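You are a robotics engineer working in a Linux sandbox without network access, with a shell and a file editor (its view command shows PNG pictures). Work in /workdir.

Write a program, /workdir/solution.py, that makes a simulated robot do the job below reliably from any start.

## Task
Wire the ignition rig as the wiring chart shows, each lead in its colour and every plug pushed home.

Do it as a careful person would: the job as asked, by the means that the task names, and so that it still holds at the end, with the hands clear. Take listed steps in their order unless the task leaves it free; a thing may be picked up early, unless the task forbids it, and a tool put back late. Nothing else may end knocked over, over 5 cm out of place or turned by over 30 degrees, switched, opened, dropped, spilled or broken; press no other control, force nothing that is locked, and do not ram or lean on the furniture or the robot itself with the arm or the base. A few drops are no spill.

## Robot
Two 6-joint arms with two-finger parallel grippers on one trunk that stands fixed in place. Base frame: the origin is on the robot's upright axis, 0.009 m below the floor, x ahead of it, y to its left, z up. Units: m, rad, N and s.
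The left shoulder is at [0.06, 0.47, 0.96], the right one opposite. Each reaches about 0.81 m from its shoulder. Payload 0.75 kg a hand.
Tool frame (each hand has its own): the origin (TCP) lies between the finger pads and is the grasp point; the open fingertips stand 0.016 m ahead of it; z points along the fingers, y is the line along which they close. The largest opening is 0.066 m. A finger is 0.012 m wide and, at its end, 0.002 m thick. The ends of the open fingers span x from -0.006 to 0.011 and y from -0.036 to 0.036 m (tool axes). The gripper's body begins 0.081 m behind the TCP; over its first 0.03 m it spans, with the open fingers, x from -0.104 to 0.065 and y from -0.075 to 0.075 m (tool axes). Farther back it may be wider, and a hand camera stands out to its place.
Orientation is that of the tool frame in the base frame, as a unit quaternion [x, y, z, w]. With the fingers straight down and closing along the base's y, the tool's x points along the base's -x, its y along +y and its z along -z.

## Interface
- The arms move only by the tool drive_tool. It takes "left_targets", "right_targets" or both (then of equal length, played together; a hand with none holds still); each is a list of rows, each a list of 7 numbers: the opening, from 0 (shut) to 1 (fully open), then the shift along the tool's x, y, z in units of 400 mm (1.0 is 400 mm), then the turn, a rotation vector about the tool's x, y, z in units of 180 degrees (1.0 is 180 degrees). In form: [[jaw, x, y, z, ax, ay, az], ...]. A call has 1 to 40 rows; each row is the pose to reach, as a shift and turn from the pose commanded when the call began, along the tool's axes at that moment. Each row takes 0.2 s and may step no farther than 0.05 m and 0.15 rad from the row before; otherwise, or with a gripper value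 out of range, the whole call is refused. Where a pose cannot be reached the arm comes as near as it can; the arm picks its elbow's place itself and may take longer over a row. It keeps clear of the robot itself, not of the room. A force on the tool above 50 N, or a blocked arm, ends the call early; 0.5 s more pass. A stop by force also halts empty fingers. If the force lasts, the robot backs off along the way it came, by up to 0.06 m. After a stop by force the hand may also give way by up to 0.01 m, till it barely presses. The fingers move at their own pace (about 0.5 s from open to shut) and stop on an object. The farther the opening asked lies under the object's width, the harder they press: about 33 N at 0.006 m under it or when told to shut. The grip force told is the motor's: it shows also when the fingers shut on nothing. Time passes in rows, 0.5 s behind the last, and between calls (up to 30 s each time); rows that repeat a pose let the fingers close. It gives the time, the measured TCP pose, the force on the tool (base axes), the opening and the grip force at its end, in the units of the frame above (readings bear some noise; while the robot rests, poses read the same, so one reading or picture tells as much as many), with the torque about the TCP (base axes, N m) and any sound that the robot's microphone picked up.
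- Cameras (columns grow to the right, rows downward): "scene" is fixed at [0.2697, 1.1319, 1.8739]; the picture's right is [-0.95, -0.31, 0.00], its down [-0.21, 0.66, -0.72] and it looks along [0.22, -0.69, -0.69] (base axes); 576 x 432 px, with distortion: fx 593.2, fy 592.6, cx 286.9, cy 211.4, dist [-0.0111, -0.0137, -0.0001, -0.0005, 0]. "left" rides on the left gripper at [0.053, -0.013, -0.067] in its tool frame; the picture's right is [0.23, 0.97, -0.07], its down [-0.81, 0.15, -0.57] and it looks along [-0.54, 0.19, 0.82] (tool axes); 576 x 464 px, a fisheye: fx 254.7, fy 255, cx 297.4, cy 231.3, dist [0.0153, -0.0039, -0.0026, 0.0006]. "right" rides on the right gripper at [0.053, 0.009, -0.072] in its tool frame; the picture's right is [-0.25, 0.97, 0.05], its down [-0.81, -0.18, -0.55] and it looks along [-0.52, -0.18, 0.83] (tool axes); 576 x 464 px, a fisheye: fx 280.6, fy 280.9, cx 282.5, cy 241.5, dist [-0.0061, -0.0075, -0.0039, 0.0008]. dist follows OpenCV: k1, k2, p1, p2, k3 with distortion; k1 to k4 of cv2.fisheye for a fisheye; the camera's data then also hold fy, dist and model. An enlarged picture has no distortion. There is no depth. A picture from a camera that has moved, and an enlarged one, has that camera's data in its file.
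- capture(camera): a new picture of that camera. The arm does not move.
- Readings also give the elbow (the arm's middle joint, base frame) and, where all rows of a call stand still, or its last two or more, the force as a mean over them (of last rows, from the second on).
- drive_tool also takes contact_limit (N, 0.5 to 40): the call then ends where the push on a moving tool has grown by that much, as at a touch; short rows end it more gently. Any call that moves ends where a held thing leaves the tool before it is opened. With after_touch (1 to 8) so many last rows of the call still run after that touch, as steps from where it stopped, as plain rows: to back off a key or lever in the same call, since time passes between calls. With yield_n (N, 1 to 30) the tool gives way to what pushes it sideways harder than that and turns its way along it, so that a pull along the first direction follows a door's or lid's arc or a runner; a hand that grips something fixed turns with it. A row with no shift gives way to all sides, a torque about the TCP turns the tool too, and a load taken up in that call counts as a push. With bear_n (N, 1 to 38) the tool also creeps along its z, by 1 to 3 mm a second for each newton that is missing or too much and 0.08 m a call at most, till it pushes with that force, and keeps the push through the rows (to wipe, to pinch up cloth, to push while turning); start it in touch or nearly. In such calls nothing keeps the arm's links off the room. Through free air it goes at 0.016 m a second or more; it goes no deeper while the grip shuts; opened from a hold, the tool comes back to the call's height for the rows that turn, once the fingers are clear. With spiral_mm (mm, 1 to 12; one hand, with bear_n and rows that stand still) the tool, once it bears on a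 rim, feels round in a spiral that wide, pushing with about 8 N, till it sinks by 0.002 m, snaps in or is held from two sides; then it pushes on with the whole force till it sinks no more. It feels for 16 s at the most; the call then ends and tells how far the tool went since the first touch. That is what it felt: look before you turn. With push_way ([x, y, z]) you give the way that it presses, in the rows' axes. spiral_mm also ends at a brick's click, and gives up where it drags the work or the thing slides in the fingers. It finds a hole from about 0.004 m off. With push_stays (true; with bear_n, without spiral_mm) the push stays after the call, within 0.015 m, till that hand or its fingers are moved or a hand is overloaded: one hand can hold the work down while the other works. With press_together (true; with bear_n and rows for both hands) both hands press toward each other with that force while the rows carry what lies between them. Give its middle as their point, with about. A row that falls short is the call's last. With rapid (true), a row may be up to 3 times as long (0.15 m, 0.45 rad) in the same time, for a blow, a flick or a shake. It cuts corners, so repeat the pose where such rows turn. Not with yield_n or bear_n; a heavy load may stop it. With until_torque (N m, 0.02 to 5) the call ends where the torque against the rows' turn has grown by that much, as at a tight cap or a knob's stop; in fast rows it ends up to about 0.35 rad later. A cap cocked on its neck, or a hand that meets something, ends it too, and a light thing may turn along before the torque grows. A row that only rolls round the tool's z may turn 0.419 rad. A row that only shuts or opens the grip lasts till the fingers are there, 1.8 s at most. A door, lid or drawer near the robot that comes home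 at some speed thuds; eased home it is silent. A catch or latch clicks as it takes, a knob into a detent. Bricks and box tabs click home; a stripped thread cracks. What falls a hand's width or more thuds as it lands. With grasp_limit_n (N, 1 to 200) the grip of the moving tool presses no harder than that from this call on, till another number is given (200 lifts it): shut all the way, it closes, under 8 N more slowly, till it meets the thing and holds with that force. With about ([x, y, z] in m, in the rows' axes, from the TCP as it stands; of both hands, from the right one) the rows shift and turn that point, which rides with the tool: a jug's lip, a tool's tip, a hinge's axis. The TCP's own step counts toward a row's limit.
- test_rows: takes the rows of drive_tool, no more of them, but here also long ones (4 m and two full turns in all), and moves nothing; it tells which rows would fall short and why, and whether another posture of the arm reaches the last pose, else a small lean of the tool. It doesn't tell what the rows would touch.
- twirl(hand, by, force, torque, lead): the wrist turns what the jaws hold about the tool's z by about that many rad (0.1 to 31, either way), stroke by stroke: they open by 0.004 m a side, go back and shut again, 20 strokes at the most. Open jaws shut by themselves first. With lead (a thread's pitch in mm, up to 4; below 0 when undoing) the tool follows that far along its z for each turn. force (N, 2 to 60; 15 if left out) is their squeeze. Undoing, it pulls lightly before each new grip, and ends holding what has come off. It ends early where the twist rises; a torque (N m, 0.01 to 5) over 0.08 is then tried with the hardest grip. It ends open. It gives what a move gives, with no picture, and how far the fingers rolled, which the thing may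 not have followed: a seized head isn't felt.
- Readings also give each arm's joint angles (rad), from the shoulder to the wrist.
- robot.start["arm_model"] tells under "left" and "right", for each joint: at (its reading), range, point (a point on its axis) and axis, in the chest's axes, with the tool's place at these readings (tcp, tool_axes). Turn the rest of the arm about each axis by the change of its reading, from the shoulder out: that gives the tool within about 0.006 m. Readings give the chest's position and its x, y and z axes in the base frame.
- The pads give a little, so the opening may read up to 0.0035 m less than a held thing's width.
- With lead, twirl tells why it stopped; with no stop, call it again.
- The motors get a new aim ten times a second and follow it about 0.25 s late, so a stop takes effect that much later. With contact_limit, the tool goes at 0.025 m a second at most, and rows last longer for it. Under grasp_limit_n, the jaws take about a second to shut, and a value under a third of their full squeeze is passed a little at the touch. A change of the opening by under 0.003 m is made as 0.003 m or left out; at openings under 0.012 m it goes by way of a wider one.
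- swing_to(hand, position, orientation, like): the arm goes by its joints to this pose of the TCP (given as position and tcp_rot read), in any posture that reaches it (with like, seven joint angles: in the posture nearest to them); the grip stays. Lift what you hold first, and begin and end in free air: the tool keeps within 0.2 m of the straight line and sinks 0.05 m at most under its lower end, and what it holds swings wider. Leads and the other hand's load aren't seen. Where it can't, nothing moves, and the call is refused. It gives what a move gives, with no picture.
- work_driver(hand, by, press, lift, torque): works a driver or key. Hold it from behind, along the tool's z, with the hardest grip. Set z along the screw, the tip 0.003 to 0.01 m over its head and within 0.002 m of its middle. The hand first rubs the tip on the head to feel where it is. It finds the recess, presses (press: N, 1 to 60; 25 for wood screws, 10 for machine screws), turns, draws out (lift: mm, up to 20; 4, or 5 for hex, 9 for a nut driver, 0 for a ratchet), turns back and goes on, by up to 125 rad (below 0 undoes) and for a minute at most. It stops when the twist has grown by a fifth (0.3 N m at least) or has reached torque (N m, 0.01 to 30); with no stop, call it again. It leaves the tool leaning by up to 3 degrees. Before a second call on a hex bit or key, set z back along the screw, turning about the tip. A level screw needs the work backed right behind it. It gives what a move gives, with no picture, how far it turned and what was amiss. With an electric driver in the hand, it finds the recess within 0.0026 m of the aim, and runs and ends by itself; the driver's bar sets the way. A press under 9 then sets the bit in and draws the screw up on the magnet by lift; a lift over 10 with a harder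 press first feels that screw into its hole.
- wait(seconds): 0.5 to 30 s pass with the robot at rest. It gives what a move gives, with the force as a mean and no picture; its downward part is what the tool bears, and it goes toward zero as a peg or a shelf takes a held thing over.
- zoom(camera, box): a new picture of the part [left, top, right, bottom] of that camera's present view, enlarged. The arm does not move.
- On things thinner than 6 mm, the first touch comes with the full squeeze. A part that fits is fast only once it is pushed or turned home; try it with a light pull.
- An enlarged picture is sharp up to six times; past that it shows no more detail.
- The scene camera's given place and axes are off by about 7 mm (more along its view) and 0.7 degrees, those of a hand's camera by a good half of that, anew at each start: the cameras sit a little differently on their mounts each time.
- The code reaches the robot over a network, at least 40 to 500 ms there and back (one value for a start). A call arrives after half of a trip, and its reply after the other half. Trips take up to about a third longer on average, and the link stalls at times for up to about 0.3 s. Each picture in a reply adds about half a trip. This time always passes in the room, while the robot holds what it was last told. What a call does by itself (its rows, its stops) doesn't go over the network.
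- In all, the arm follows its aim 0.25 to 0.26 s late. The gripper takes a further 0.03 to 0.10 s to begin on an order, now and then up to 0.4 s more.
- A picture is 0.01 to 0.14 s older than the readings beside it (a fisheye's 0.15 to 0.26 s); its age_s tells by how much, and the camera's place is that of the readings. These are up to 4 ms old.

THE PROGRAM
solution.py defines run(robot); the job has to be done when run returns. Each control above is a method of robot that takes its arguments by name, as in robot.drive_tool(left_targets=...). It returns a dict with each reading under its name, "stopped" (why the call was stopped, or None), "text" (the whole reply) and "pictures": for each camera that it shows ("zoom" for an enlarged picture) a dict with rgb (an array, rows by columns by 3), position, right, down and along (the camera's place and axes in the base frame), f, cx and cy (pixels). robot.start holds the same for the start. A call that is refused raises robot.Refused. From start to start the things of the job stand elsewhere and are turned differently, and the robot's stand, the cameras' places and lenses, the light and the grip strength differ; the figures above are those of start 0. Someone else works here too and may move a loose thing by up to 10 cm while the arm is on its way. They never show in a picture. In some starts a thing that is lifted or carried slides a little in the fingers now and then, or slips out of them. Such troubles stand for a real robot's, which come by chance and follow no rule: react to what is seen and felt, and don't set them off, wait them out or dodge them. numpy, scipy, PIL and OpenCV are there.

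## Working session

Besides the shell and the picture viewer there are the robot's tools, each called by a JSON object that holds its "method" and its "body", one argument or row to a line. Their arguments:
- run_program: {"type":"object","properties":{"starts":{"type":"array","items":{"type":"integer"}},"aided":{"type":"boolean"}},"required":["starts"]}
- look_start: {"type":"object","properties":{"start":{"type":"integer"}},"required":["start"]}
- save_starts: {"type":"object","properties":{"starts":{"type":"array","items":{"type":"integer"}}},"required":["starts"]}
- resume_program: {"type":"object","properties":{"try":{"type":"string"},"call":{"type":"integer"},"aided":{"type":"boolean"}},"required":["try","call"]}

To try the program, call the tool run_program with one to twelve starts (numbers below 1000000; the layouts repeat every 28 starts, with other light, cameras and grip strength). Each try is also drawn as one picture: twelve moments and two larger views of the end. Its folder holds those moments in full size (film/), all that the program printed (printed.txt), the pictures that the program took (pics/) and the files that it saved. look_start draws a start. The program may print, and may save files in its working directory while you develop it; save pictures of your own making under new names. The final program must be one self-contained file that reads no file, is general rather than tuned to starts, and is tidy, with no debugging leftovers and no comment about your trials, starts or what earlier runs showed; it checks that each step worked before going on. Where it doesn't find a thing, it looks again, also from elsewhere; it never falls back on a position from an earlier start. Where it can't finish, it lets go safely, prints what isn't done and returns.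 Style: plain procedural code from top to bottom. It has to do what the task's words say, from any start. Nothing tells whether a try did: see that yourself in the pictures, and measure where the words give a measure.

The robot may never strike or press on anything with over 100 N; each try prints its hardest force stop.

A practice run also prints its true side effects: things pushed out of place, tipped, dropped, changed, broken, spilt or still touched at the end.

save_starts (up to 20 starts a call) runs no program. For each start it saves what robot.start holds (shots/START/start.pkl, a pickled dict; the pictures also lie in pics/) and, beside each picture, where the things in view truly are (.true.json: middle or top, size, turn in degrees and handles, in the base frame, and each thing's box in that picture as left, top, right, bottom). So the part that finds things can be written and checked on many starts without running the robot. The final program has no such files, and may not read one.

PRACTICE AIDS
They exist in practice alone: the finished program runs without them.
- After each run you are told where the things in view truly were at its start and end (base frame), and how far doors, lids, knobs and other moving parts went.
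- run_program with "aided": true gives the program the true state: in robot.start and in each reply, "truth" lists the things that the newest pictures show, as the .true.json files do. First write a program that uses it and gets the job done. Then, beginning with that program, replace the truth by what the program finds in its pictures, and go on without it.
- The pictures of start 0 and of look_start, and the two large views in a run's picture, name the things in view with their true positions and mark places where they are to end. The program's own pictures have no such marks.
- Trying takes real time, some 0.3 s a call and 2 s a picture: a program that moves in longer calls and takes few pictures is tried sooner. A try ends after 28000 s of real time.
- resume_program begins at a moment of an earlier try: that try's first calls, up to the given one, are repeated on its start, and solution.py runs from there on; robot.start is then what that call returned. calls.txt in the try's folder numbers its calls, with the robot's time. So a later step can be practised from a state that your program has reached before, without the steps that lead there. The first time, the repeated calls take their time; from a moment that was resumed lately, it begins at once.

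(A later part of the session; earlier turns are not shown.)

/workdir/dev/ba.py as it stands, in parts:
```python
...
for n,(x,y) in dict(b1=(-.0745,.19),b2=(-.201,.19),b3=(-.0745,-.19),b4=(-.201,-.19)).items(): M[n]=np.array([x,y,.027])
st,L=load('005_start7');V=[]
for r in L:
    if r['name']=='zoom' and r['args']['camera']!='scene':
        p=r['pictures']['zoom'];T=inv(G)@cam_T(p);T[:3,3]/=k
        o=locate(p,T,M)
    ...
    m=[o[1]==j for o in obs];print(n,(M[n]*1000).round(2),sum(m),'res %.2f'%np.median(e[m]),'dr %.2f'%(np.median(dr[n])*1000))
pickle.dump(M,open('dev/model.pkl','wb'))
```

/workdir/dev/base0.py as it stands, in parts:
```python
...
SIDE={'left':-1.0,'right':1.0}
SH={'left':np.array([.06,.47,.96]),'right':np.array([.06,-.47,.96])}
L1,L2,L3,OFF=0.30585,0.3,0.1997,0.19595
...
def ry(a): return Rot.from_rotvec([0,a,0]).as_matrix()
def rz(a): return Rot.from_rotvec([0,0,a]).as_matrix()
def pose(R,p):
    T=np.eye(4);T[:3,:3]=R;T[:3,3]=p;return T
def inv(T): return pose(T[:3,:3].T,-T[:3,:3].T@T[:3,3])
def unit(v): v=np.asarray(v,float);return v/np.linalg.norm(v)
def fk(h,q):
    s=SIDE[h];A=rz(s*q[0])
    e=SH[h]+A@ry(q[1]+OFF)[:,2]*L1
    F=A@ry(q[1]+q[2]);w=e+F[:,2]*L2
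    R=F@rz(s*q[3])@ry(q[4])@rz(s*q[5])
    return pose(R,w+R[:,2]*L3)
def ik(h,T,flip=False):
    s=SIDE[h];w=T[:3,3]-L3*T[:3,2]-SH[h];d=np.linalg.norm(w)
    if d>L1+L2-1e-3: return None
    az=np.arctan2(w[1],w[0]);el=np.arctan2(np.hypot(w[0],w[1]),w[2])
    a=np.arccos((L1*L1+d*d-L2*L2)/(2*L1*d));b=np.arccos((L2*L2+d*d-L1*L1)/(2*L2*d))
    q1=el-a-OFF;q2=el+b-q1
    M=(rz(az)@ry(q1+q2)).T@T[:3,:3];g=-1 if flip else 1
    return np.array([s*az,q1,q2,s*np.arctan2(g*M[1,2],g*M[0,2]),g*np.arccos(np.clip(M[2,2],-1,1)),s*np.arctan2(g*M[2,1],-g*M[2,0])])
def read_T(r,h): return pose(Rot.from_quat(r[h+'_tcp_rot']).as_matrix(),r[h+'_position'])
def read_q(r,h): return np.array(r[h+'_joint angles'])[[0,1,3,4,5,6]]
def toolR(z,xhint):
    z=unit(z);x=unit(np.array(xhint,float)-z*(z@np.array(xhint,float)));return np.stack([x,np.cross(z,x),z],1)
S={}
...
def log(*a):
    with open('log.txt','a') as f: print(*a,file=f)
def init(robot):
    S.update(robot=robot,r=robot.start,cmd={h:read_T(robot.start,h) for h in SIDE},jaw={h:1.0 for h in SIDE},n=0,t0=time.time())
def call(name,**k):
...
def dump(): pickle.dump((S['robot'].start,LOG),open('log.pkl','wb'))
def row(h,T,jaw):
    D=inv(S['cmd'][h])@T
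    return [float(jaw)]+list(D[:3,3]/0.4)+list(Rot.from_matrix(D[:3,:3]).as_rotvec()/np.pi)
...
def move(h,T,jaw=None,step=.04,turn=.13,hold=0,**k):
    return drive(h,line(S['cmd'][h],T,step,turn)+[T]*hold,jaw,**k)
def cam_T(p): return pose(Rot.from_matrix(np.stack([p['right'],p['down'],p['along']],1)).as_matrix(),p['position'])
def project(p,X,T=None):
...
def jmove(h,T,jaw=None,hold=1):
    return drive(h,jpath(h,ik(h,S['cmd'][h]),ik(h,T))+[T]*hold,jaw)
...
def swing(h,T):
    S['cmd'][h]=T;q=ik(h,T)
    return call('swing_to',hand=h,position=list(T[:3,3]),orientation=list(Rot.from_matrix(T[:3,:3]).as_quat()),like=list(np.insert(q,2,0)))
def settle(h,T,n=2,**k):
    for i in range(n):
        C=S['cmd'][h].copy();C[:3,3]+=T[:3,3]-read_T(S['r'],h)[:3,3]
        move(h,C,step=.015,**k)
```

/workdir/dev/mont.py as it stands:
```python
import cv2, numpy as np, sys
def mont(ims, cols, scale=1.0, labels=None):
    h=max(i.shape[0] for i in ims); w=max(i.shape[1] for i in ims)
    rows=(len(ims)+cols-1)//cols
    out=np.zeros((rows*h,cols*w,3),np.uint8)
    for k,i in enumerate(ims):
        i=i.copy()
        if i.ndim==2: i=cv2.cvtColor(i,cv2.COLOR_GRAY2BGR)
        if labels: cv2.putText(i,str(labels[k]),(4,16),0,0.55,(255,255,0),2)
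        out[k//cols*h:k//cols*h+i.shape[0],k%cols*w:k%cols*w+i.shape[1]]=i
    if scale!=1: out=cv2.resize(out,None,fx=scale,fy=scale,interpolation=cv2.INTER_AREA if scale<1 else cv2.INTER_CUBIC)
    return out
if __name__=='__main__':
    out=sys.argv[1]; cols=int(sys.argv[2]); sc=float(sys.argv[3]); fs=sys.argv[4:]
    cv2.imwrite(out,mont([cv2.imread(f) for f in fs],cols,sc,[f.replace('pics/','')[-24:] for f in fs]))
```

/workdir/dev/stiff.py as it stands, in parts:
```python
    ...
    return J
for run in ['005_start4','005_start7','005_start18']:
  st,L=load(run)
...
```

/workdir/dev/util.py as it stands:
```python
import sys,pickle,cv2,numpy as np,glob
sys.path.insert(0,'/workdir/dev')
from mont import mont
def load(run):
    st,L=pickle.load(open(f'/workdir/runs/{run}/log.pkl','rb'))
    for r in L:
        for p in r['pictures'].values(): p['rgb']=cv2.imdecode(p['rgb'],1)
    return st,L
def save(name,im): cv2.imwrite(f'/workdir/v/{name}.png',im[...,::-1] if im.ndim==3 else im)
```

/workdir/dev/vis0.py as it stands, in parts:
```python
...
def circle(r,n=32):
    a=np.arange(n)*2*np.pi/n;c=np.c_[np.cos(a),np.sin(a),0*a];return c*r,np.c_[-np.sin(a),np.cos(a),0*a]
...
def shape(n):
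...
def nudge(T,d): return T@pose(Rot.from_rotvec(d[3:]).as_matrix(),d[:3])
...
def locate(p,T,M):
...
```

```bash
cd /workdir; cat >> dev/vis0.py <<'E'
def coarse_rig(p,T):
    res=.004;X,Y=np.meshgrid(np.arange(.25,.95,res),np.arange(-.45,.45,res),indexing='ij')
    uv=project(p,np.stack([X,Y,0*X+.85],-1),T).astype('f4');c=cv2.remap(cv2.GaussianBlur(p['rgb'],(0,0),1),uv[...,0],uv[...,1],cv2.INTER_LINEAR).astype('f4')
    b=np.clip((c[...,2]-c[...,0])/(c.sum(2)+60),-.02,.15);best=(-1,)
    u,v=np.mgrid[-60:61,-60:61]*res
    for yaw in np.radians(np.arange(-40,41,2)):
        x,y=np.abs(u*np.cos(yaw)+v*np.sin(yaw)),np.abs(v*np.cos(yaw)-u*np.sin(yaw))
        t=((x>.03)&(x<.06)&(y<.167)).astype('f4');m=(x<.09)&(y<.2);t=(t-t.sum()/m.sum()*m).astype('f4')
        s=cv2.filter2D(b,-1,t);i=np.unravel_index(s.argmax(),s.shape)
        if s[i]>best[0]: best=(s[i],pose(rz(yaw),[X[i],Y[i],.74]))
    return best[1]
E
cat > dev/ba2.py <<'E'
from vis0 import *
M0=pickle.load(open('dev/model.pkl','rb'));names=list(M0);OUT={}
for run,k in [('005_start7',.924),('005_start4',1.),('005_start18',1.055)]:
    st,L=load(run);V=[];M=dict(M0)
    for r in L:
        if r['name']!='zoom': continue
        p=r['pictures']['zoom'];p['cx']-=.3;p['cy']-=.3
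        if r['args']['camera']=='scene': G=coarse_rig(p,cam_T(p));continue
        T=inv(G)@cam_T(p);T[:3,3]/=k
        o=locate(p,T,M)
        if o: V.append([p,o[0],o[1],r])
    X0=np.array([M[n] for n in names]);nv=len(V)
    def res(x):
        X=X0+x[nv*6:].reshape(-1,3);r=[]
        for i,(p,T,C,_) in enumerate(V):
            r.append((project(p,X[[names.index(c[0]) for c in C]],nudge(T,x[i*6:i*6+6]))-[c[1] for c in C]).ravel())
        return np.concatenate(r+[x[nv*6:]/.002])
    s=least_squares(res,np.zeros(nv*6+len(names)*3),loss='soft_l1',f_scale=.3,x_scale=.001,max_nfev=12)
    print(run,nv,np.median(np.abs(s.fun)));print({n:(d*1000).round(1).tolist() for n,d in zip(names,s.x[nv*6:].reshape(-1,3)) if n[0] not in 'nf' or n=='feed'})
    OUT[run]=(G,k,{h:inv(read_T(st,h))@cam_T(st['pictures'][h]) for h in SIDE},[(v[3]['args']['camera'],read_q(v[3]['last'],v[3]['args']['camera']),cam_T(v[0]),nudge(v[1],s.x[i*6:i*6+6]),v[3]['last'],len(v[2])) for i,v in enumerate(V)])
pickle.dump(OUT,open('dev/poses.pkl','wb'))
E
time python3 dev/ba2.py
```

```text
005_start7 60 0.062061209068815515
{'b1': [-0.0, 0.0, 0.0], 'b2': [0.0, 0.0, 0.0], 'b3': [-0.0, -0.0, -0.0], 'b4': [-0.0, 0.1, 0.2], 'c1': [0.0, 0.0, -0.0], 'c2': [0.0, 0.0, -0.0], 'c3': [-0.0, 0.0, -0.0], 'c4': [-0.0, -0.0, -0.0], 'coil': [-0.0, -0.0, -0.0], 'feed': [-0.0, -0.0, 0.0], 'l0': [0.0, -0.0, -0.0], 'l1': [0.0, 0.0, -0.0], 'l2': [0.0, 0.0, -0.0], 'l3': [-0.0, 0.0, -0.0], 'l4': [0.0, -0.0, -0.1], 'lf': [0.0, 0.0, -0.0], 'minus': [-0.0, -0.0, 0.0], 'plus': [-0.0, -0.0, 0.0], 'points': [-0.0, 0.0, 0.0], 't0': [0.0, 0.0, -0.0], 't1': [-0.0, 0.0, -0.0], 't2': [0.0, 0.0, -0.0], 't3': [0.0, 0.0, -0.0], 't4': [0.0, -0.0, -0.0]}
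005_start4 58 0.07419632068811666
{'b1': [0.1, 0.1, -0.0], 'b2': [0.0, 0.3, 0.0], 'b3': [-0.1, -0.1, -0.0], 'b4': [0.1, -0.2, -0.2], 'c1': [0.0, -0.0, -0.0], 'c2': [0.0, 0.0, -0.1], 'c3': [0.0, 0.0, -0.1], 'c4': [0.0, 0.0, -0.1], 'coil': [0.0, -0.1, 0.0], 'feed': [0.1, -0.0, -0.0], 'l0': [0.0, -0.1, 0.1], 'l1': [-0.1, 0.1, -0.1], 'l2': [0.0, 0.0, -0.1], 'l3': [-0.0, 0.0, -0.1], 'l4': [0.1, 0.0, -0.3], 'lf': [-0.0, 0.1, 0.2], 'minus': [0.0, -0.1, 0.1], 'plus': [0.0, -0.2, 0.1], 'points': [-0.0, -0.1, 0.1], 't0': [0.0, -0.1, 0.0], 't1': [0.0, -0.1, -0.0], 't2': [0.0, -0.1, 0.0], 't3': [-0.0, -0.0, 0.0], 't4': [0.0, -0.1, 0.1]}
005_start18 54 0.06958634621486522
{'b1': [0.1, 0.3, -0.1], 'b2': [-0.1, 0.2, -0.1], 'b3': [-0.0, -0.1, -0.1], 'b4': [0.1, -0.2, -0.1], 'c1': [0.1, 0.0, -0.1], 'c2': [0.1, -0.0, -0.1], 'c3': [0.1, -0.0, -0.1], 'c4': [0.1, -0.0, -0.1], 'coil': [0.0, -0.0, 0.1], 'feed': [-0.0, 0.0, 0.1], 'l0': [0.0, -0.0, 0.1], 'l1': [0.1, 0.0, -0.0], 'l2': [0.1, 0.0, -0.1], 'l3': [0.1, -0.0, -0.1], 'l4': [0.1, -0.0, -0.3], 'lf': [0.0, -0.1, 0.3], 'minus': [0.0, -0.1, 0.1], 'plus': [0.0, -0.1, 0.0], 'points': [-0.0, -0.0, 0.0], 't0': [0.1, -0.0, -0.0], 't1': [0.0, -0.0, -0.0], 't2': [0.0, -0.0, 0.0], 't3': [0.0, -0.0, 0.0], 't4': [0.0, -0.0, 0.0]}
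real	0m32.153s
user	0m36.592s
sys	0m0.412s
```

```bash
cd /workdir; cat > dev/cal.py <<'E'
from vis0 import *
OUT=pickle.load(open('dev/poses.pkl','rb'))
def frames(h,q):
    s=SIDE[h];A=rz(s*q[0]);e=SH[h]+A@ry(q[1]+OFF)[:,2]*L1
    F=A@ry(q[1]+q[2]);w=e+F[:,2]*L2;B=F@rz(s*q[3]);R=B@ry(q[4])@rz(s*q[5])
    return np.array([SH[h],SH[h],e,w,w,w]),np.array([[0,0,s],A[:,1],A[:,1],s*F[:,2],B[:,1],s*R[:,2]]),R
def grav(h,q):
    P,A,R=frames(h,q)
    ms=[(1,.8,P[1]*.3+P[2]*.7),(2,.73,P[2]*.38+P[3]*.62),(5,.8,P[3]+R@[-.012,0,.09])]
    return np.array([sum(A[j]@np.cross(c-P[j],[0,0,-9.81*m]) for l,m,c in ms if l>=j) for j in range(6)])
if __name__=='__main__':
  for run,(G,k,mount,V) in OUT.items():
    D=[]
    for h,q,Tc,T,last,n in V:
        if n<12: continue
        D.append((h,q,grav(h,q),T))
    for mode in range(3):
        sig=np.r_[.05,.05,.05,.1,.1,np.tile(np.r_[[.03]*6,[.02 if mode>0 else 1e-7]*6,[.01 if mode>1 else 1e-7]*6,[.004]*3,[.008]*3],2)]
        def res(x,raw=False):
            x=x*sig;Gx=pose(rz(x[3])@G[:3,:3],G[:3,3]+x[:3]);r=[]
            for h,q,g,T in D:
                a=x[5:29] if h=='left' else x[29:]
                C=inv(Gx)@nudge(fk(h,q+a[:6]+a[6:12]*g+a[12:18]*np.tanh(g/.02))@mount[h],a[18:])
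                r.append(np.r_[(C[:3,3]-T[:3,3]*(k+x[4]))*1000,np.degrees(Rot.from_matrix(C[:3,:3]@T[:3,:3].T).as_rotvec())*5])
            return np.array(r) if raw else np.r_[np.ravel(r)*2,x/sig]
        s=least_squares(res,np.zeros(53),max_nfev=5);x=s.x*sig
        print(run,mode,(res(s.x,True).std(0)/[1,1,1,5,5,5]).round(2),'scale %.4f z %.4f'%(k+x[4],G[2,3]+x[2]))
        if mode==2:
          for a in(x[5:29],x[29:]): print('   off',np.degrees(a[:6]).round(2),'comp',np.degrees(a[6:12]).round(2),'play',np.degrees(a[12:18]).round(2),'mount',(a[18:21]*1000).round(1),np.degrees(a[21:]).round(2))
E
time python3 dev/cal.py
```

```text
005_start7 0 [0.37 0.34 0.61 0.07 0.08 0.05] scale 0.9212 z 0.7368
005_start7 1 [0.37 0.33 0.6  0.07 0.08 0.05] scale 0.9213 z 0.7370
005_start7 2 [0.37 0.33 0.6  0.07 0.08 0.05] scale 0.9213 z 0.7370
   off [-0.03 -0.23  0.12  1.59 -2.02 -3.29] comp [ 0.   -0.   -0.07 -0.02  0.07  0.43] play [-0.   -0.03  0.01  0.02  0.01  0.01] mount [ 2.1  0.2 -5.3] [-0.01 -0.54 -0.11]
   off [-0.93 -0.14  0.24  0.77  0.74  0.43] comp [ 0.    0.   -0.08 -0.18 -0.07  0.04] play [-0.   -0.02  0.03 -0.02  0.    0.  ] mount [ 1.9 -3.3  2.4] [-0.01 -0.16 -0.11]
005_start4 0 [0.87 2.28 0.98 0.11 0.14 0.3 ] scale 1.0136 z 0.7251
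005_start4 1 [0.89 2.28 0.81 0.09 0.1  0.3 ] scale 1.0135 z 0.7248
005_start4 2 [0.85 2.31 0.81 0.11 0.11 0.28] scale 1.0133 z 0.7248
   off [ 0.64  0.99 -1.46 -5.65  3.19  5.13] comp [ 0.   -0.03  0.32  0.08  0.09  1.44] play [-0.    0.11 -0.16  0.16  0.22 -0.06] mount [-2.2  5.3 -1. ] [-0.61  0.1  -0.35]
   off [ 0.46  0.62 -0.18  0.77 -0.5  -0.49] comp [ 0.   -0.04 -0.1  -0.41  0.08  0.14] play [-0.    0.07 -0.02  0.03 -0.03  0.01] mount [ 2.9  0.4 -6.7] [ 0.09  0.07 -0.04]
005_start18 0 [0.45 0.46 0.62 0.09 0.11 0.08] scale 1.0563 z 0.7411
005_start18 1 [0.47 0.43 0.59 0.07 0.07 0.07] scale 1.0566 z 0.7417
005_start18 2 [0.46 0.44 0.59 0.06 0.07 0.07] scale 1.0567 z 0.7417
   off [-0.19 -0.53  0.77  0.61  0.56 -0.  ] comp [ 0.    0.03 -0.1  -0.26  0.05  0.01] play [ 0.   -0.06  0.09 -0.01 -0.07 -0.01] mount [ 2.8 -3.3 -6.6] [0.11 0.3  0.18]
   off [-1.67 -0.13  0.33  4.25  2.29 -3.32] comp [ 0.   -0.   -0.08 -0.47 -0.29 -0.18] play [-0.   -0.01  0.04  0.    0.01  0.01] mount [1.1 0.2 3.5] [ 0.29  0.1  -0.22]
real	0m11.680s
user	0m15.566s
sys	0m0.032s
```

```bash
cd /workdir; cat > dev/cal2.py <<'E'
from cal import *
def fk2(h,q,e):
    s=SIDE[h];A=Rot.from_rotvec([e[6],e[7],0]).as_matrix()@rz(s*q[0])
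    el=SH[h]+e[3:6]+A@ry(q[1]+OFF)[:,2]*(L1+e[0])
    F=A@ry(q[1]+q[2]);w=el+F[:,2]*(L2+e[1])
    R=F@rz(s*q[3])@ry(q[4])@rz(s*q[5])
    return pose(R,w+R[:,2]*L3)
for run,(G,k,mount,V) in OUT.items():
    D=[(h,q,grav(h,q),T,Tc,last) for h,q,Tc,T,last,n in V if n>=12]
    for mode in ['','c','cl','cb','cg','cf','clbgf']:
        on=lambda c,v:v if c in mode else 1e-8
        sig=np.r_[.05,.05,.05,.1,.1,np.tile(np.r_[[.03]*6,[on('f',.005)]*6,[on('g',.01)]*6,[.004]*3,[.008]*3,[on('l',.002)]*3,[on('b',.003)]*5],2)]
        Q=[ik(h,Tc@inv(mount[h])) if 'c' in mode else q for h,q,g,T,Tc,last in D]
        def res(x,raw=False):
            x=x*sig;Gx=pose(rz(x[3])@G[:3,:3],G[:3,3]+x[:3]);r=[]
            for (h,_,g,T,Tc,last),q in zip(D,Q):
                a=x[5:37] if h=='left' else x[37:]
                C=inv(Gx)@nudge(fk2(h,q+a[:6]+a[6:12]*g+a[12:18]*q,a[24:])@mount[h],a[18:24])
                r.append(np.r_[(C[:3,3]-T[:3,3]*(k+x[4]))*1000,np.degrees(Rot.from_matrix(C[:3,:3]@T[:3,:3].T).as_rotvec())*5])
            return np.array(r) if raw else np.r_[np.ravel(r)*3,x/sig]
        s=least_squares(res,np.zeros(69),max_nfev=3);s=least_squares(res,s.x,max_nfev=4,loss='soft_l1',f_scale=2);x=s.x*sig
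        print(run,mode,(np.median(np.abs(res(s.x,True)),0)*1.48/[1,1,1,5,5,5]).round(2),'scale %.4f z %.4f'%(k+x[4],G[2,3]+x[2]),np.sort(np.abs(res(s.x,True)).max(1))[-3:])
        if mode=='clbgf':
          for a in(x[5:37],x[37:]): print('   comp',np.degrees(a[6:12]).round(2),'gain',(100*a[12:18]).round(2),'mount',(a[18:21]*1000).round(1),'links',(a[24:]*1000).round(1))
E
time python3 dev/cal2.py
```

```text
005_start7  [0.42 0.28 0.69 0.08 0.09 0.05] scale 0.9212 z 0.7365 [1.1593 1.2584 2.3371]
005_start7 c [0.41 0.24 0.35 0.06 0.06 0.04] scale 0.9212 z 0.7364 [1.1891 1.3332 1.794 ]
005_start7 cl [0.32 0.22 0.35 0.06 0.06 0.04] scale 0.9203 z 0.7361 [1.2043 1.2053 1.8006]
005_start7 cb [0.23 0.21 0.21 0.04 0.04 0.02] scale 0.9213 z 0.7361 [0.8705 1.6636 1.8027]
005_start7 cg [0.39 0.28 0.35 0.05 0.06 0.03] scale 0.9218 z 0.7366 [1.066  1.2162 1.4512]
005_start7 cf [0.39 0.22 0.32 0.05 0.05 0.04] scale 0.9211 z 0.7367 [1.1754 1.3419 1.729 ]
005_start7 clbgf [0.25 0.24 0.19 0.04 0.04 0.03] scale 0.9203 z 0.7365 [0.9874 1.1636 1.4478]
   comp [-0.   -0.01 -0.03 -0.01 -0.02 -0.  ] gain [ 0.2   0.13 -0.05 -0.02 -0.03  0.01] mount [ 2.4 -0.6 -4.4] links [-0.2  0.2 -0.  -0.2  0.3 -0.1 -1.1  0.8]
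   comp [-0.   -0.02 -0.01 -0.01 -0.    0.  ] gain [-0.11 -0.09 -0.13  0.15 -0.   -0.  ] mount [ 1.8 -2.9  2.1] links [-0.3 -0.3 -0.   0.2 -0.2  0.1 -1.  -1.2]
005_start4  [0.78 0.94 1.02 0.13 0.24 0.12] scale 1.0037 z 0.7259 [ 4.2857 11.2183 12.0939]
005_start4 c [0.73 1.26 1.27 0.1  0.19 0.09] scale 1.0038 z 0.7257 [ 4.1618 10.5204 11.363 ]
005_start4 cl [0.73 1.03 1.   0.1  0.17 0.09] scale 1.0047 z 0.7256 [ 4.2284 10.5977 11.414 ]
005_start4 cb [0.78 1.11 0.96 0.08 0.15 0.1 ] scale 1.0019 z 0.7266 [ 4.0079 10.5905 11.6795]
005_start4 cg [0.57 1.88 0.77 0.13 0.23 0.09] scale 1.0013 z 0.7263 [6.0917 7.622  9.6979]
005_start4 cf [0.69 1.36 0.8  0.12 0.21 0.1 ] scale 1.0039 z 0.7253 [ 3.8478 10.5317 11.0819]
005_start4 clbgf [0.56 1.14 0.73 0.13 0.19 0.08] scale 1.0018 z 0.7265 [ 4.1987  9.7257 10.5053]
   comp [ 0.   -0.03 -0.03  0.    0.01 -0.  ] gain [-0.03 -0.19  0.13 -0.08  0.53 -0.33] mount [-1.6  3.2  2.2] links [ 0.1  0.2  0.  -0.  -0.9  0.3  0.7 -0.5]
   comp [ 0.   -0.02 -0.03 -0.01  0.01 -0.  ] gain [ 0.15 -0.07  0.14  0.13 -0.1   0.01] mount [ 3.2 -2.  -4.1] links [ 0.2  0.6 -0.   0.   0.8 -0.2 -0.1 -0.3]
005_start18  [0.57 0.58 0.72 0.11 0.15 0.13] scale 1.0599 z 0.7397 [3.0033 3.0529 4.6868]
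005_start18 c [0.56 0.38 0.51 0.11 0.12 0.1 ] scale 1.0591 z 0.7396 [3.2033 3.357  4.5858]
005_start18 cl [0.55 0.29 0.5  0.11 0.13 0.1 ] scale 1.0581 z 0.7397 [3.0851 3.1989 4.3468]
005_start18 cb [0.39 0.27 0.37 0.06 0.07 0.08] scale 1.0570 z 0.7402 [2.1278 2.8823 3.6822]
005_start18 cg [0.49 0.37 0.65 0.12 0.1  0.11] scale 1.0581 z 0.7401 [4.0515 4.1231 4.7221]
005_start18 cf [0.54 0.39 0.6  0.1  0.1  0.1 ] scale 1.0593 z 0.7396 [3.2492 3.2897 4.4603]
005_start18 clbgf [0.39 0.41 0.58 0.1  0.09 0.09] scale 1.0577 z 0.7399 [3.621  3.9406 4.0932]
   comp [0.   0.   0.05 0.   0.01 0.  ] gain [ 0.15  0.02 -0.11  0.04  0.05 -0.01] mount [ 3.2 -4.1 -6.2] links [ 0.  -0.3 -0.  -0.2  0.6  0.8  0.3 -0.5]
   comp [ 0.   -0.01  0.01 -0.03  0.02 -0.  ] gain [-0.43 -0.07 -0.25  0.38  0.43  0.14] mount [1.9 1.6 3.8] links [-0.6 -0.4  0.   0.2 -0.7 -0.8  0.3  0.2]
real	0m42.929s
user	0m52.465s
sys	0m0.040s
```

```bash
cd /workdir; cat > dev/cal3.py <<'E'
from cal import *
exec(open('dev/cal2.py').read().split('for run')[0])
def gn(f,n,its=5):
    x=np.zeros(n)
    for i in range(its):
        r=f(x);J=np.array([(f(x+d)-r)/1e-4 for d in np.eye(n)*1e-4]).T
        w=1/np.sqrt(1+(r/3)**2) if i>0 else np.ones(len(r))
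        x=x-np.linalg.lstsq(J*w[:,None],r*w,rcond=None)[0]
    return x
for run,(G,k,mount,V) in OUT.items():
    D=[(h,q,grav(h,q),T,Tc,last) for h,q,Tc,T,last,n in V if n>=12]
    for mode in ['c','cb','clbgf']:
        on=lambda c,v:v if c in mode else 1e-8
        sig=np.r_[.05,.05,.05,.1,.1,np.tile(np.r_[[.03]*6,[on('f',.005)]*6,[on('g',.01)]*6,[.004]*3,[.008]*3,[on('l',.002)]*3,[on('b',.003)]*5],2)]
        Q=[ik(h,Tc@inv(mount[h]),q[4]<0) if 'c' in mode else q for h,q,g,T,Tc,last in D]
        def res(x,raw=False):
            x=x*sig;Gx=pose(rz(x[3])@G[:3,:3],G[:3,3]+x[:3]);r=[]
            for (h,_,g,T,Tc,last),q in zip(D,Q):
                a=x[5:37] if h=='left' else x[37:]
                C=inv(Gx)@nudge(fk2(h,q+a[:6]+a[6:12]*g+a[12:18]*q,a[24:])@mount[h],a[18:24])
                r.append(np.r_[(C[:3,3]-T[:3,3]*(k+x[4]))*1000,np.degrees(Rot.from_matrix(C[:3,:3]@T[:3,:3].T).as_rotvec())*5])
            return np.array(r) if raw else np.r_[np.ravel(r)*3,x/sig]
        sx=gn(res,69);x=sx*sig
        print(run,mode,(np.median(np.abs(res(sx,True)),0)*1.48/[1,1,1,5,5,5]).round(2),'scale %.4f z %.4f'%(k+x[4],G[2,3]+x[2]),np.sort(np.abs(res(sx,True)).max(1))[-3:])
        if mode=='clbgf':
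          for a in(x[5:37],x[37:]): print('   comp',np.degrees(a[6:12]).round(2),'gain',(100*a[12:18]).round(2),'mount',(a[18:21]*1000).round(1),'links',(a[24:]*1000).round(1))
          for i,(r,d) in enumerate(zip(res(sx,True),D)):
              if np.abs(r).max()>2.5: print(i,r.round(1),d[0],d[1],d[5][d[0]+'_wrist_force'],d[5][d[0]+'_position'])
E
time python3 dev/cal3.py
```

```text
005_start7 c [0.38 0.28 0.36 0.05 0.06 0.04] scale 0.9211 z 0.7365 [1.2065 1.2234 1.7008]
005_start7 cb [0.21 0.18 0.18 0.04 0.04 0.02] scale 0.9218 z 0.7360 [0.8614 1.603  1.7513]
005_start7 clbgf [0.21 0.21 0.16 0.04 0.04 0.02] scale 0.9212 z 0.7360 [1.0382 1.3663 1.4925]
   comp [-0.    0.02 -0.07 -0.    0.08 -0.06] gain [ 0.23  0.2   0.15 -0.06  0.08  0.01] mount [ 2.2  0.1 -5.5] links [-1.3 -0.3  0.  -0.1  0.1 -0.5 -2.6  0.7]
   comp [ 0.    0.01 -0.01  0.07  0.05  0.05] gain [-0.03 -0.21 -0.07  0.04  0.01 -0.01] mount [ 1.8 -3.5  2.9] links [-0.   0.2  0.   0.1 -0.   0.5  0.4 -4.4]
005_start4 c [0.4  0.47 0.88 0.1  0.11 0.07] scale 1.0128 z 0.7255 [ 2.4152 10.7905 11.932 ]
005_start4 cb [0.28 0.31 0.28 0.04 0.05 0.05] scale 1.0106 z 0.7276 [ 1.6932 11.9505 12.795 ]
005_start4 clbgf [0.24 0.26 0.2  0.04 0.06 0.06] scale 1.0136 z 0.7266 [ 1.9088 11.454  12.5113]
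   comp [-0.    0.08 -0.12 -0.05  0.34  0.11] gain [ 0.54 -0.27  0.54 -0.32  0.45 -0.04] mount [-2.   4.7 -1.2] links [-1.  -1.5  0.   0.2 -0.8  0.5  8.4 -3.1]
   comp [ 0.    0.01 -0.13  0.01  0.1   0.02] gain [-0.01 -0.06 -0.02  0.13 -0.01 -0.01] mount [ 3.   0.9 -7.1] links [ 0.9  1.6  0.  -0.1  0.7 -0.4  2.1 -4. ]
13 [ -4.5 -12.5  -1.    1.4  -0.3  -9.4] left [ 0.764  0.871  0.408  0.059  1.45  -0.028] [0.5, 0.2, -3.6] [0.5107, 0.0222, 1.0106]
24 [ -0.4 -11.5  -0.1   0.6   0.4  -7.7] left [ 0.36   0.929  0.541  0.82   1.73  -1.768] [-17.2, 5.9, -2.8] [0.53, 0.1392, 0.9849]
005_start18 c [0.37 0.29 0.54 0.04 0.06 0.05] scale 1.0563 z 0.7408 [1.4359 1.4637 1.7982]
005_start18 cb [0.18 0.21 0.2  0.03 0.04 0.03] scale 1.0585 z 0.7397 [0.7124 0.9519 1.1471]
005_start18 clbgf [0.16 0.17 0.2  0.04 0.03 0.03] scale 1.0576 z 0.7402 [0.6087 0.732  1.1914]
   comp [ 0.    0.01 -0.04 -0.    0.09 -0.04] gain [ 0.08 -0.08  0.01 -0.03  0.07 -0.01] mount [ 3.  -3.8 -6.1] links [-0.2 -0.3 -0.  -0.2  1.1  1.   1.5 -4.8]
   comp [ 0.    0.05 -0.07 -0.06 -0.28  0.03] gain [ 0.28 -0.09  0.2   0.15  0.11  0.  ] mount [1.2 0.6 3.7] links [-1.2 -0.9 -0.   0.2 -1.2 -1.   2.1 -3.8]
real	0m16.651s
user	0m21.417s
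sys	0m0.036s
```

```bash
cd /workdir; cat > dev/t.py <<'E'
from vis0 import *
OUT=pickle.load(open('dev/poses.pkl','rb'));M=pickle.load(open('dev/model.pkl','rb'))
G,k,mount,V=OUT['005_start4'];V=[v for v in V if v[5]>=12]
st,L=load('005_start4');ims=[]
for i in(13,24):
    p=[r['pictures']['zoom'] for r in L if r['name']=='zoom' and np.allclose(r['pictures']['zoom']['position'],V[i][2][:3,3])][0]
    im=p['rgb'].copy()
    for n in M:
        for uv in project(p,shape(n)[0]+M[n],V[i][3]): cv2.circle(im,tuple(np.rint(uv).astype(int)),0,(0,255,0))
    ims.append(im);print(V[i][5])
save('a',mont(ims,2))
E
python3 dev/t.py
```

```text
12
15
```

View /workdir/v/a.png

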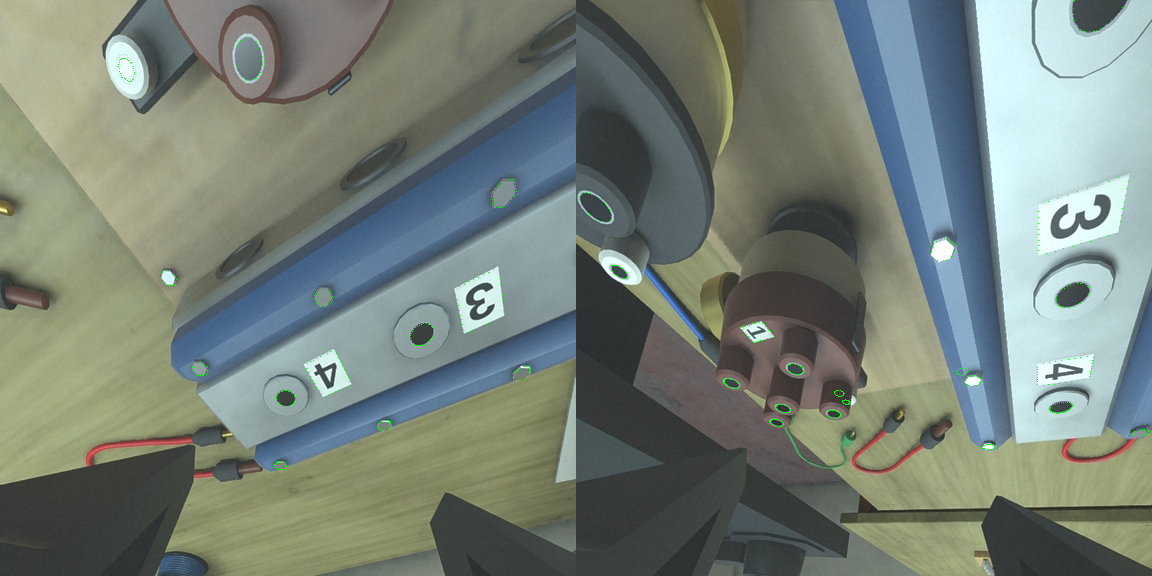

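```bash
cd /workdir
cat > dev/e4.py <<'E'
def run(robot):
    init(robot)
    sc=robot.start['pictures']['scene'];rng=np.random.default_rng(0)
    try:
        for h in SIDE: swing(h,pose(toolR([0,0,-1],[-1,0,0]),[.35,-.35*SIDE[h],1.05]))
        for P,az in [((.45,.12,1.0),0),((.6,.12,1.0),-1.5),((.42,.3,1.0),-1.6)]:
            q={}
            for h in SIDE:
                s=-SIDE[h];a=az*s
                T=pose(toolR([np.cos(a)*.8,np.sin(a)*.8,-.6],[0,0,-1]),np.array(P)*[1,s,1]);jmove(h,T);q[h]=ik(h,T);log(q[h])
            for d in [.02]*3+[.002]*3+[-.006]*9+[-.002]*3+[.05,-.05]:
                k={}
                for h in SIDE:
                    Ts=[fk(h,q[h]+d*f*np.array([1,1,-1,2,1,2])) for f in((1,) if abs(d)<.03 else (.3,.6,.85,1))];q[h]=q[h]+d*np.array([1,1,-1,2,1,2])
                    k[h+'_targets']=[row(h,T,1) for T in Ts];S['cmd'][h]=Ts[-1]
                call('drive_tool',**k)
            call('wait',seconds=3)
        if 'truth' in robot.start and abs(sc['position'][2]-1.09)<.01:
            for h in SIDE: swing(h,pose(toolR([0,0,-1],[-1,0,0]),[.35,-.35*SIDE[h],1.05]))
            h='left'
            for p,d,top in [([.448,.358,.747],[-.55,-.83,0],1.17),([.311,.236,.748],[0,1,0],1.12)]:
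                p=np.array(p);R=toolR([0,0,-1],np.array(d)*(1 if d[1]<0 else -1))
                jmove(h,pose(R,p+[0,0,.1]),jaw=.7)
                move(h,pose(R,p+[0,0,.04]));settle(h,pose(R,p+[0,0,.016]))
                r=move(h,S['cmd'][h],jaw=0,hold=2)
                move(h,pose(R,[.42,.36,top]));call('capture',camera='scene')
                for k in range(30):
                    r=call('wait',seconds=.5);log('hang',r['time_s'],[(t['centre'],t.get('tilt')) for t in r['truth'] if 1>t['centre'][2]>.78 and 'size' in t])
                move(h,pose(R,[.5,.45,top]))
                move(h,pose(R,[.5,.55,.785]));move(h,S['cmd'][h],jaw=.7,hold=1);move(h,pose(R,[.45,.45,.95]))
    finally: dump()
E
cat dev/base0.py dev/e4.py > solution.py
```

```text
(no output)
```

{"method": "run_program", "body": {
  "starts": [23,4],
  "aided": true
}}

```text
start 23: the program ran to its end; ended at 202 s after 155 calls; force stops 0; side effects: none; picture: runs/007_start23/film.png
truly, at the start (base frame, m): red plug lead middle [0.671, 0.366, 0.744]; short black plug middle [0.593, 0.283, 0.747], turned 33.0 degrees; long black plug middle [0.659, 0.25, 0.75], turned 96.0 degrees; red plug lead middle [0.563, 0.38, 0.744]; short black plug middle [0.448, 0.358, 0.747], turned -8.0 degrees; long black plug middle [0.502, 0.272, 0.75], turned 118.0 degrees; red plug lead middle [0.393, -0.402, 0.744]; short black plug middle [0.389, -0.295, 0.747], turned 40.0 degrees; long black plug middle [0.414, -0.293, 0.75], turned 133.0 degrees; red plug lead middle [0.596, -0.376, 0.744]; short black plug middle [0.548, -0.272, 0.747], turned 172.0 degrees; long black plug middle [0.645, -0.263, 0.75], turned 8.0 degrees; blue coil lead middle [0.316, 0.095, 0.744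]; short black plug middle [0.311, 0.236, 0.748], turned -5.0 degrees; short black plug middle [0.3, -0.046, 0.748], turned 178.0 degrees; yellow wire middle [0.398, 0.359, 0.745]
truly, at the end (base frame, m): red plug lead middle [0.671, 0.366, 0.744]; short black plug middle [0.593, 0.283, 0.747], turned 33.0 degrees; long black plug middle [0.659, 0.25, 0.75], turned 96.0 degrees; red plug lead middle [0.619, 0.593, 0.744]; short black plug middle [0.517, 0.531, 0.747], turned 139.0 degrees; long black plug middle [0.62, 0.466, 0.75], turned 131.0 degrees; red plug lead middle [0.393, -0.402, 0.744]; short black plug middle [0.389, -0.295, 0.747], turned 40.0 degrees; long black plug middle [0.414, -0.293, 0.75], turned 133.0 degrees; red plug lead middle [0.596, -0.376, 0.744]; short black plug middle [0.548, -0.272, 0.747], turned 172.0 degrees; long black plug middle [0.645, -0.263, 0.75], turned 8.0 degrees; blue coil lead middle [0.526, 0.416, 0.748]; short black plug middle [0.495, 0.555, 0.749], turned -143.0 degrees; short black plug middle [0.553, 0.275, 0.748], turned -18.0 degrees; yellow wire middle [0.398, 0.36, 0.745]

start 4: the program ran to its end; ended at 107 s after 71 calls; force stops 0; side effects: none; picture: runs/007_start4/film.png
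truly, at the start (base frame, m): red plug lead middle [0.641, 0.494, 0.737]; short black plug middle [0.568, 0.404, 0.74], turned 39.0 degrees; long black plug middle [0.659, 0.376, 0.743], turned 80.0 degrees; red plug lead middle [0.413, 0.507, 0.737]; short black plug middle [0.451, 0.406, 0.74], turned 145.0 degrees; long black plug middle [0.503, 0.432, 0.743], turned 83.0 degrees; red plug lead middle [0.369, -0.267, 0.737]; short black plug middle [0.418, -0.167, 0.74], turned 71.0 degrees; long black plug middle [0.462, -0.204, 0.743], turned 114.0 degrees; red plug lead middle [0.653, -0.254, 0.737]; short black plug middle [0.652, -0.147, 0.74], turned 51.0 degrees; long black plug middle [0.705, -0.152, 0.743], turned 120.0 degrees; blue coil lead middle [0.281, 0.135, 0.737]; short black plug middle [0.279, 0.28, 0.74], turned -3.0 degrees; short black plug middle [0.275, -0.01, 0.74], turned 129.0 degrees; yellow wire middle [0.333, 0.458, 0.735]
truly, at the end (base frame, m): red plug lead middle [0.641, 0.494, 0.737]; long black plug middle [0.659, 0.376, 0.743], turned 80.0 degrees; red plug lead middle [0.413, 0.507, 0.737]; short black plug middle [0.451, 0.406, 0.74], turned 145.0 degrees; long black plug middle [0.503, 0.432, 0.743], turned 83.0 degrees; red plug lead middle [0.369, -0.267, 0.737]; short black plug middle [0.418, -0.167, 0.74], turned 71.0 degrees; long black plug middle [0.462, -0.204, 0.743], turned 114.0 degrees; red plug lead middle [0.653, -0.254, 0.737]; short black plug middle [0.652, -0.147, 0.74], turned 51.0 degrees; long black plug middle [0.705, -0.152, 0.743], turned 120.0 degrees; blue coil lead middle [0.281, 0.135, 0.737]; short black plug middle [0.279, 0.28, 0.74], turned -3.0 degrees; short black plug middle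 [0.275, -0.01, 0.74], turned 129.0 degrees; yellow wire middle [0.333, 0.458, 0.735]; yellow bullet plug middle [0.26, 0.377, 0.739], turned 19.0 degrees
```

```bash
cd /workdir; grep hang runs/007_start23/log.txt | awk '{printf "%s %s%s%s | ",$2,$3,$4,$5}' | tr -d '[]()'; cat > dev/t.py <<'E'
from util import *
from base0 import *
for run in('007_start23','007_start4'):
  st,L=load(run);print()
  i=0
  for r in L:
    if ('left_targets' in r['args'] and 'right_targets' in r['args']) or r['args'].get('seconds')==3:
        i+=1
        if (run=='007_start23' and i<=21) or (i-1)%21 in(5,17,18,19): print(i,*[((ik(h,r['cmd'][h])-read_q(r,h))*1000).round(0).astype(int) for h in SIDE],r['left_position'],r['left_wrist_force'])
E
python3 dev/t.py
```

```text
109.5 0.529,0.408,0.863, | 110.6 0.519,0.414,0.861, | 111.8 0.522,0.403,0.863, | 113.0 0.53,0.389,0.867, | 114.1 0.533,0.384,0.869, | 115.3 0.527,0.39,0.867, | 116.4 0.526,0.393,0.866, | 117.5 0.526,0.393,0.866, | 118.7 0.526,0.393,0.866, | 119.9 0.526,0.393,0.866, | 121.0 0.526,0.393,0.866, | 122.2 0.526,0.393,0.866, | 123.3 0.526,0.393,0.866, | 124.5 0.526,0.393,0.866, | 125.7 0.526,0.393,0.866, | 126.8 0.526,0.393,0.866, | 128.0 0.526,0.393,0.866, | 129.2 0.526,0.393,0.866, | 130.3 0.526,0.394,0.865, | 131.5 0.526,0.394,0.865, | 132.7 0.526,0.394,0.865, | 133.9 0.526,0.394,0.865, | 135.0 0.526,0.394,0.865, | 136.2 0.526,0.394,0.865, | 137.3 0.526,0.394,0.865, | 138.5 0.526,0.394,0.865, | 139.7 0.526,0.394,0.865, | 140.9 0.526,0.394,0.865, | 142.0 0.526,0.394,0.865, | 143.2 0.526,0.394,0.865, | 161.1 0.429,0.197,0.894, | 162.2 0.457,0.201,0.893, | 163.4 0.456,0.214,0.887, | 164.6 0.45,0.204,0.891, | 165.7 0.451,0.206,0.89, | 166.8 0.451,0.206,0.89, | 168.0 0.451,0.206,0.89, | 169.2 0.451,0.206,0.89, | 170.4 0.451,0.206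,0.89, | 171.5 0.451,0.206,0.89, | 172.8 0.451,0.206,0.89, | 173.9 0.451,0.206,0.89, | 175.1 0.451,0.206,0.89, | 176.2 0.451,0.206,0.89, | 177.4 0.451,0.206,0.89, | 178.6 0.451,0.206,0.89, | 179.7 0.45,0.206,0.89, | 180.9 0.45,0.206,0.89, | 182.0 0.45,0.206,0.89, | 183.2 0.45,0.206,0.89, | 184.4 0.45,0.206,0.89, | 185.5 0.45,0.206,0.89, | 186.7 0.45,0.206,0.89, | 187.8 0.45,0.206,0.89, | 189.0 0.45,0.206,0.89, | 190.2 0.45,0.206,0.89, | 191.3 0.45,0.206,0.89, | 192.5 0.45,0.206,0.89, | 193.6 0.45,0.206,0.89, | 194.8 0.45,0.206,0.89, | 
1 [  4  -7 -19   1   3   9] [  7  -5 -18  -8   5  16] [0.4408, 0.1162, 0.9813] [-4.8, 7.8, -0.4]
2 [  3  -8 -20   3   0   7] [  3  -8 -17   3  -2   4] [0.4318, 0.1081, 0.9735] [-4.1, 8.1, 0.1]
3 [  2  -7 -19   1  -2   5] [  2  -5 -21   4   3   2] [0.423, 0.1001, 0.9664] [-5.1, 8.9, -1.0]
4 [  4  -9 -18   3   0   3] [  4  -5 -19  -2   3   4] [0.423, 0.0997, 0.9653] [-3.5, 7.2, 0.1]
5 [  4  -8 -20  -3   2   5] [  6  -7 -18  -7   3   5] [0.4216, 0.099, 0.9634] [-3.5, 7.7, -0.6]
6 [  4  -8 -16  -5  -2   5] [  4  -6 -18  -1   2   4] [0.4205, 0.0978, 0.9637] [-3.8, 8.8, -1.0]
7 [ -2 -14 -10  -6   1  -7] [ -2 -12  -7 -10  -2  -1] [0.4217, 0.0962, 0.9651] [0.5, 0.1, 0.5]
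8 [ -6 -20  -4  -9  -1  -8] [ -6 -18  -4  -8   0  -5] [0.4238, 0.0967, 0.966] [1.3, -4.7, -0.4]
9 [ -3 -26   0  -9  -4  -5] [ -5 -24  -2  -8  -2  -5] [0.4278, 0.0989, 0.9669] [3.2, -8.9, 0.4]
10 [ -2 -29   1 -14  -1   4] [ -4 -29  -3 -11   0   3] [0.4307, 0.1016, 0.9668] [5.7, -8.9, -0.9]
11 [ -5 -29   1 -16  -4  -1] [ -5 -29  -2 -14   1  -2] [0.4325, 0.103, 0.969] [4.6, -9.3, -1.3]
12 [ -4 -28  -5  -7   4  -6] [ -6 -32  -1  -7  -1  -6] [0.4356, 0.106, 0.971] [5.3, -10.6, -1.2]
13 [ -6 -31  -1 -10  -5   0] [ -5 -31  -4  -3   2  -5] [0.4373, 0.1083, 0.9735] [3.2, -6.8, -2.1]
14 [ -2 -28  -2 -13  -1   2] [ -4 -30  -7  -5   3  -9] [0.441, 0.1118, 0.9761] [5.1, -9.7, -1.6]
15 [ -3 -29  -1 -11   4  -2] [ -4 -34  -1 -11  -3   2] [0.4437, 0.1132, 0.9783] [4.8, -9.1, -1.1]
16 [ -1 -27  -4  -8   5  -2] [ -6 -34   1  -8  -5  -2] [0.4447, 0.1145, 0.9791] [5.9, -9.2, -0.1]
17 [ -3 -29  -2  -7   0  -6] [ -3 -29  -4  -9   3  -4] [0.4452, 0.1152, 0.9797] [3.6, -6.0, -1.6]
18 [ -3 -31   0  -6   1  -5] [ -3 -31  -2 -11  -1   4] [0.4462, 0.1151, 0.9805] [5.1, -9.3, -1.4]
19 [  5  -9 -15  -4  -3   8] [  3  -6 -22   5   4   3] [0.4258, 0.1025, 0.9674] [-4.5, 8.6, -0.5]
20 [ -3 -28  -4 -11   1   0] [ -3 -30  -4  -9   1  -1] [0.4452, 0.1154, 0.9806] [6.1, -9.5, -1.7]
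21 [ -3 -28  -4 -11   1   0] [ -3 -30  -4  -9  -2   0] [0.4452, 0.1154, 0.9806] [5.4, -9.6, -1.3]
27 [  4 -17  -7  10   2   5] [  5 -16 -10   9  -3   5] [0.5686, 0.0733, 0.9856] [6.7, -3.4, 2.8]
39 [ -4 -42   1   4  -4  -8] [ -4 -44   2   2  -6  -5] [0.5962, 0.1126, 0.9724] [16.2, -6.6, 0.3]
40 [  6 -10 -20  10   1   6] [  6 -13 -11  15  -3  -3] [0.5724, 0.0812, 0.9855] [-16.3, 6.7, -1.1]
41 [ -4 -42   2   4  -6  -3] [ -4 -46   4   6  -7  -8] [0.596, 0.113, 0.973] [17.1, -7.3, 0.1]
48 [  3  -6 -15  13   5   6] [  5  -4 -17  11   6   3] [0.4207, 0.2625, 1.0088] [-5.1, 0.3, 0.1]
60 [ -4 -26   0  -1   1  -2] [ -6 -28   3   8  -3  -6] [0.4204, 0.2944, 0.9923] [6.2, -1.8, -1.5]
61 [  4  -7 -15  12   5   7] [  5  -9 -14  12   2   9] [0.4205, 0.2687, 1.0056] [-8.2, 0.0, -0.6]
62 [ -4 -26   0  -1  -1  -2] [ -4 -28   2   3   1   1] [0.4204, 0.2946, 0.9919] [8.4, -1.0, 0.5]

6 [  3  -6 -20   2   0   2] [  4  -6 -18  -1   0   0] [0.4206, 0.0979, 0.9637] [-3.6, 7.8, 0.0]
18 [ -7 -33   0  -9  -2  -3] [ -3 -30  -4  -6   3  -7] [0.4451, 0.1144, 0.9794] [4.6, -9.8, -2.3]
19 [  7  -6 -19  -4   4   6] [  5  -6 -22   3   4   8] [0.4258, 0.1021, 0.9677] [-3.8, 8.1, -0.3]
20 [ -7 -31  -2 -11  -1  -3] [ -3 -28  -2 -11  -2  -3] [0.4443, 0.1145, 0.9793] [4.8, -9.4, -1.6]
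27 [  5 -16 -12  14   2   5] [  4 -14 -12  10  -1   7] [0.5684, 0.0742, 0.9839] [3.9, -0.9, 1.3]
39 [ -6 -44  -5   7  -6 -10] [ -4 -34 -13   4   1  -1] [0.5946, 0.1127, 0.9697] [3.9, -1.8, -3.6]
40 [  6 -13 -13  13  -3   6] [  6  -8 -23   8   2  13] [0.573, 0.0819, 0.9858] [-16.2, 6.9, -1.6]
41 [ -4 -49  13   6  -7 -10] [ -4 -41  -3   6  -2  -1] [0.5971, 0.1126, 0.9722] [19.7, -7.6, 1.0]
48 [  7  -8 -13  11   3   6] [  3  -6 -15  11   3   3] [0.4215, 0.2635, 1.0088] [-5.4, 1.5, -0.8]
60 [ -6 -28   2   1  -1  -4] [ -6 -26  -2   5   1  -2] [0.4204, 0.2942, 0.9917] [7.6, -2.2, -0.4]
61 [  4  -7 -15   9   7   5] [  4 -11 -10  14   2   4] [0.4209, 0.2678, 1.0058] [-7.9, 1.8, -0.6]
62 [ -4 -26  -4  -1   2   0] [ -6 -29   3   5   1  -9] [0.4202, 0.2946, 0.9909] [9.1, -0.9, -1.0]
```

```bash
cd /workdir
cat > dev/t.py <<'E'
from cal import *
import os
A=[]
for s in os.listdir('shots'):
    d=pickle.load(open(f'shots/{s}/start.pkl','rb'))
    for h in SIDE:
        m=d['arm_model'][h];P=np.array(m['point']);u=P[3]-P[1];f=P[5]-P[3]
        A.append([*np.abs(P[1]),*d['chest position'],np.linalg.norm(u),np.linalg.norm(f),np.linalg.norm(m['tcp']-P[5]),np.arccos(unit(u)[2])-m['at'][1],np.arccos(unit(f)[2])-m['at'][1]-m['at'][3]])
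np.set_printoptions(precision=5);print(np.median(A,0),np.std(A,0))
E=[];G=[];D=[];R=[]
for run in('007_start23','007_start4','006_start23'):
    st,L=load(run);hist={h:[] for h in SIDE}
    for r in L:
        for h in SIDE:
            if h+'_targets' in r['args']:
                qc=ik(h,r['cmd'][h]);q=read_q(r,h);R.append(np.r_[fk(h,q)[:3,3]-r[h+'_position'],ik(h,read_T(r,h))-q])
                if len(hist[h]) and r[h+'_wrist_force'][2]<15: E.append(qc-q);G.append(grav(h,q));D.append(q-hist[h][-1])
            if h+'_position' in r: hist[h].append(read_q(r,h))
E,G,D=map(np.array,(E,G,D));print(np.mean(R,0),np.std(R,0))
for j in range(6):
    m=np.abs(D[:,j])>.004;s=np.sign(D[m,j]);X=np.c_[G[m,j],s,s*np.abs(G[m,j]),s*0+1];x=np.linalg.lstsq(X,E[m,j]*1000,rcond=1e-4)[0];print(j,x.round(2),np.std(X@x-E[m,j]*1000).round(2),G[m,j].min().round(2),G[m,j].max().round(2))
E
python3 dev/t.py
```

```text
[ 0.06     0.47     0.       0.       0.       0.96     0.30584  0.30001  0.19975  0.19596 -0.00003] [0.      0.      0.      0.0001  0.0001  0.00011 0.00002 0.00003 0.00003 0.00011 0.00014]
[-0.00002 -0.00002 -0.00003  0.00004  0.00005  0.00018  0.00004 -0.00005  0.0009 ] [0.00026 0.00031 0.00037 0.00073 0.00114 0.00194 0.00153 0.00158 0.00153]
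0 [ 0.    3.99  0.   -0.15] 1.96 0.0 0.0
1 [-2.98  1.31  1.43  2.18] 4.64 4.84 9.52
2 [  0.31  17.75  -2.85 -11.55] 5.66 2.23 3.93
3 [-13.08   2.55   3.03   0.3 ] 3.05 -0.62 0.6
4 [-8.48  0.97  2.28  0.32] 3.39 -0.27 0.15
5 [-152.44    4.56    9.33    1.95] 3.98 -0.0 0.02
```

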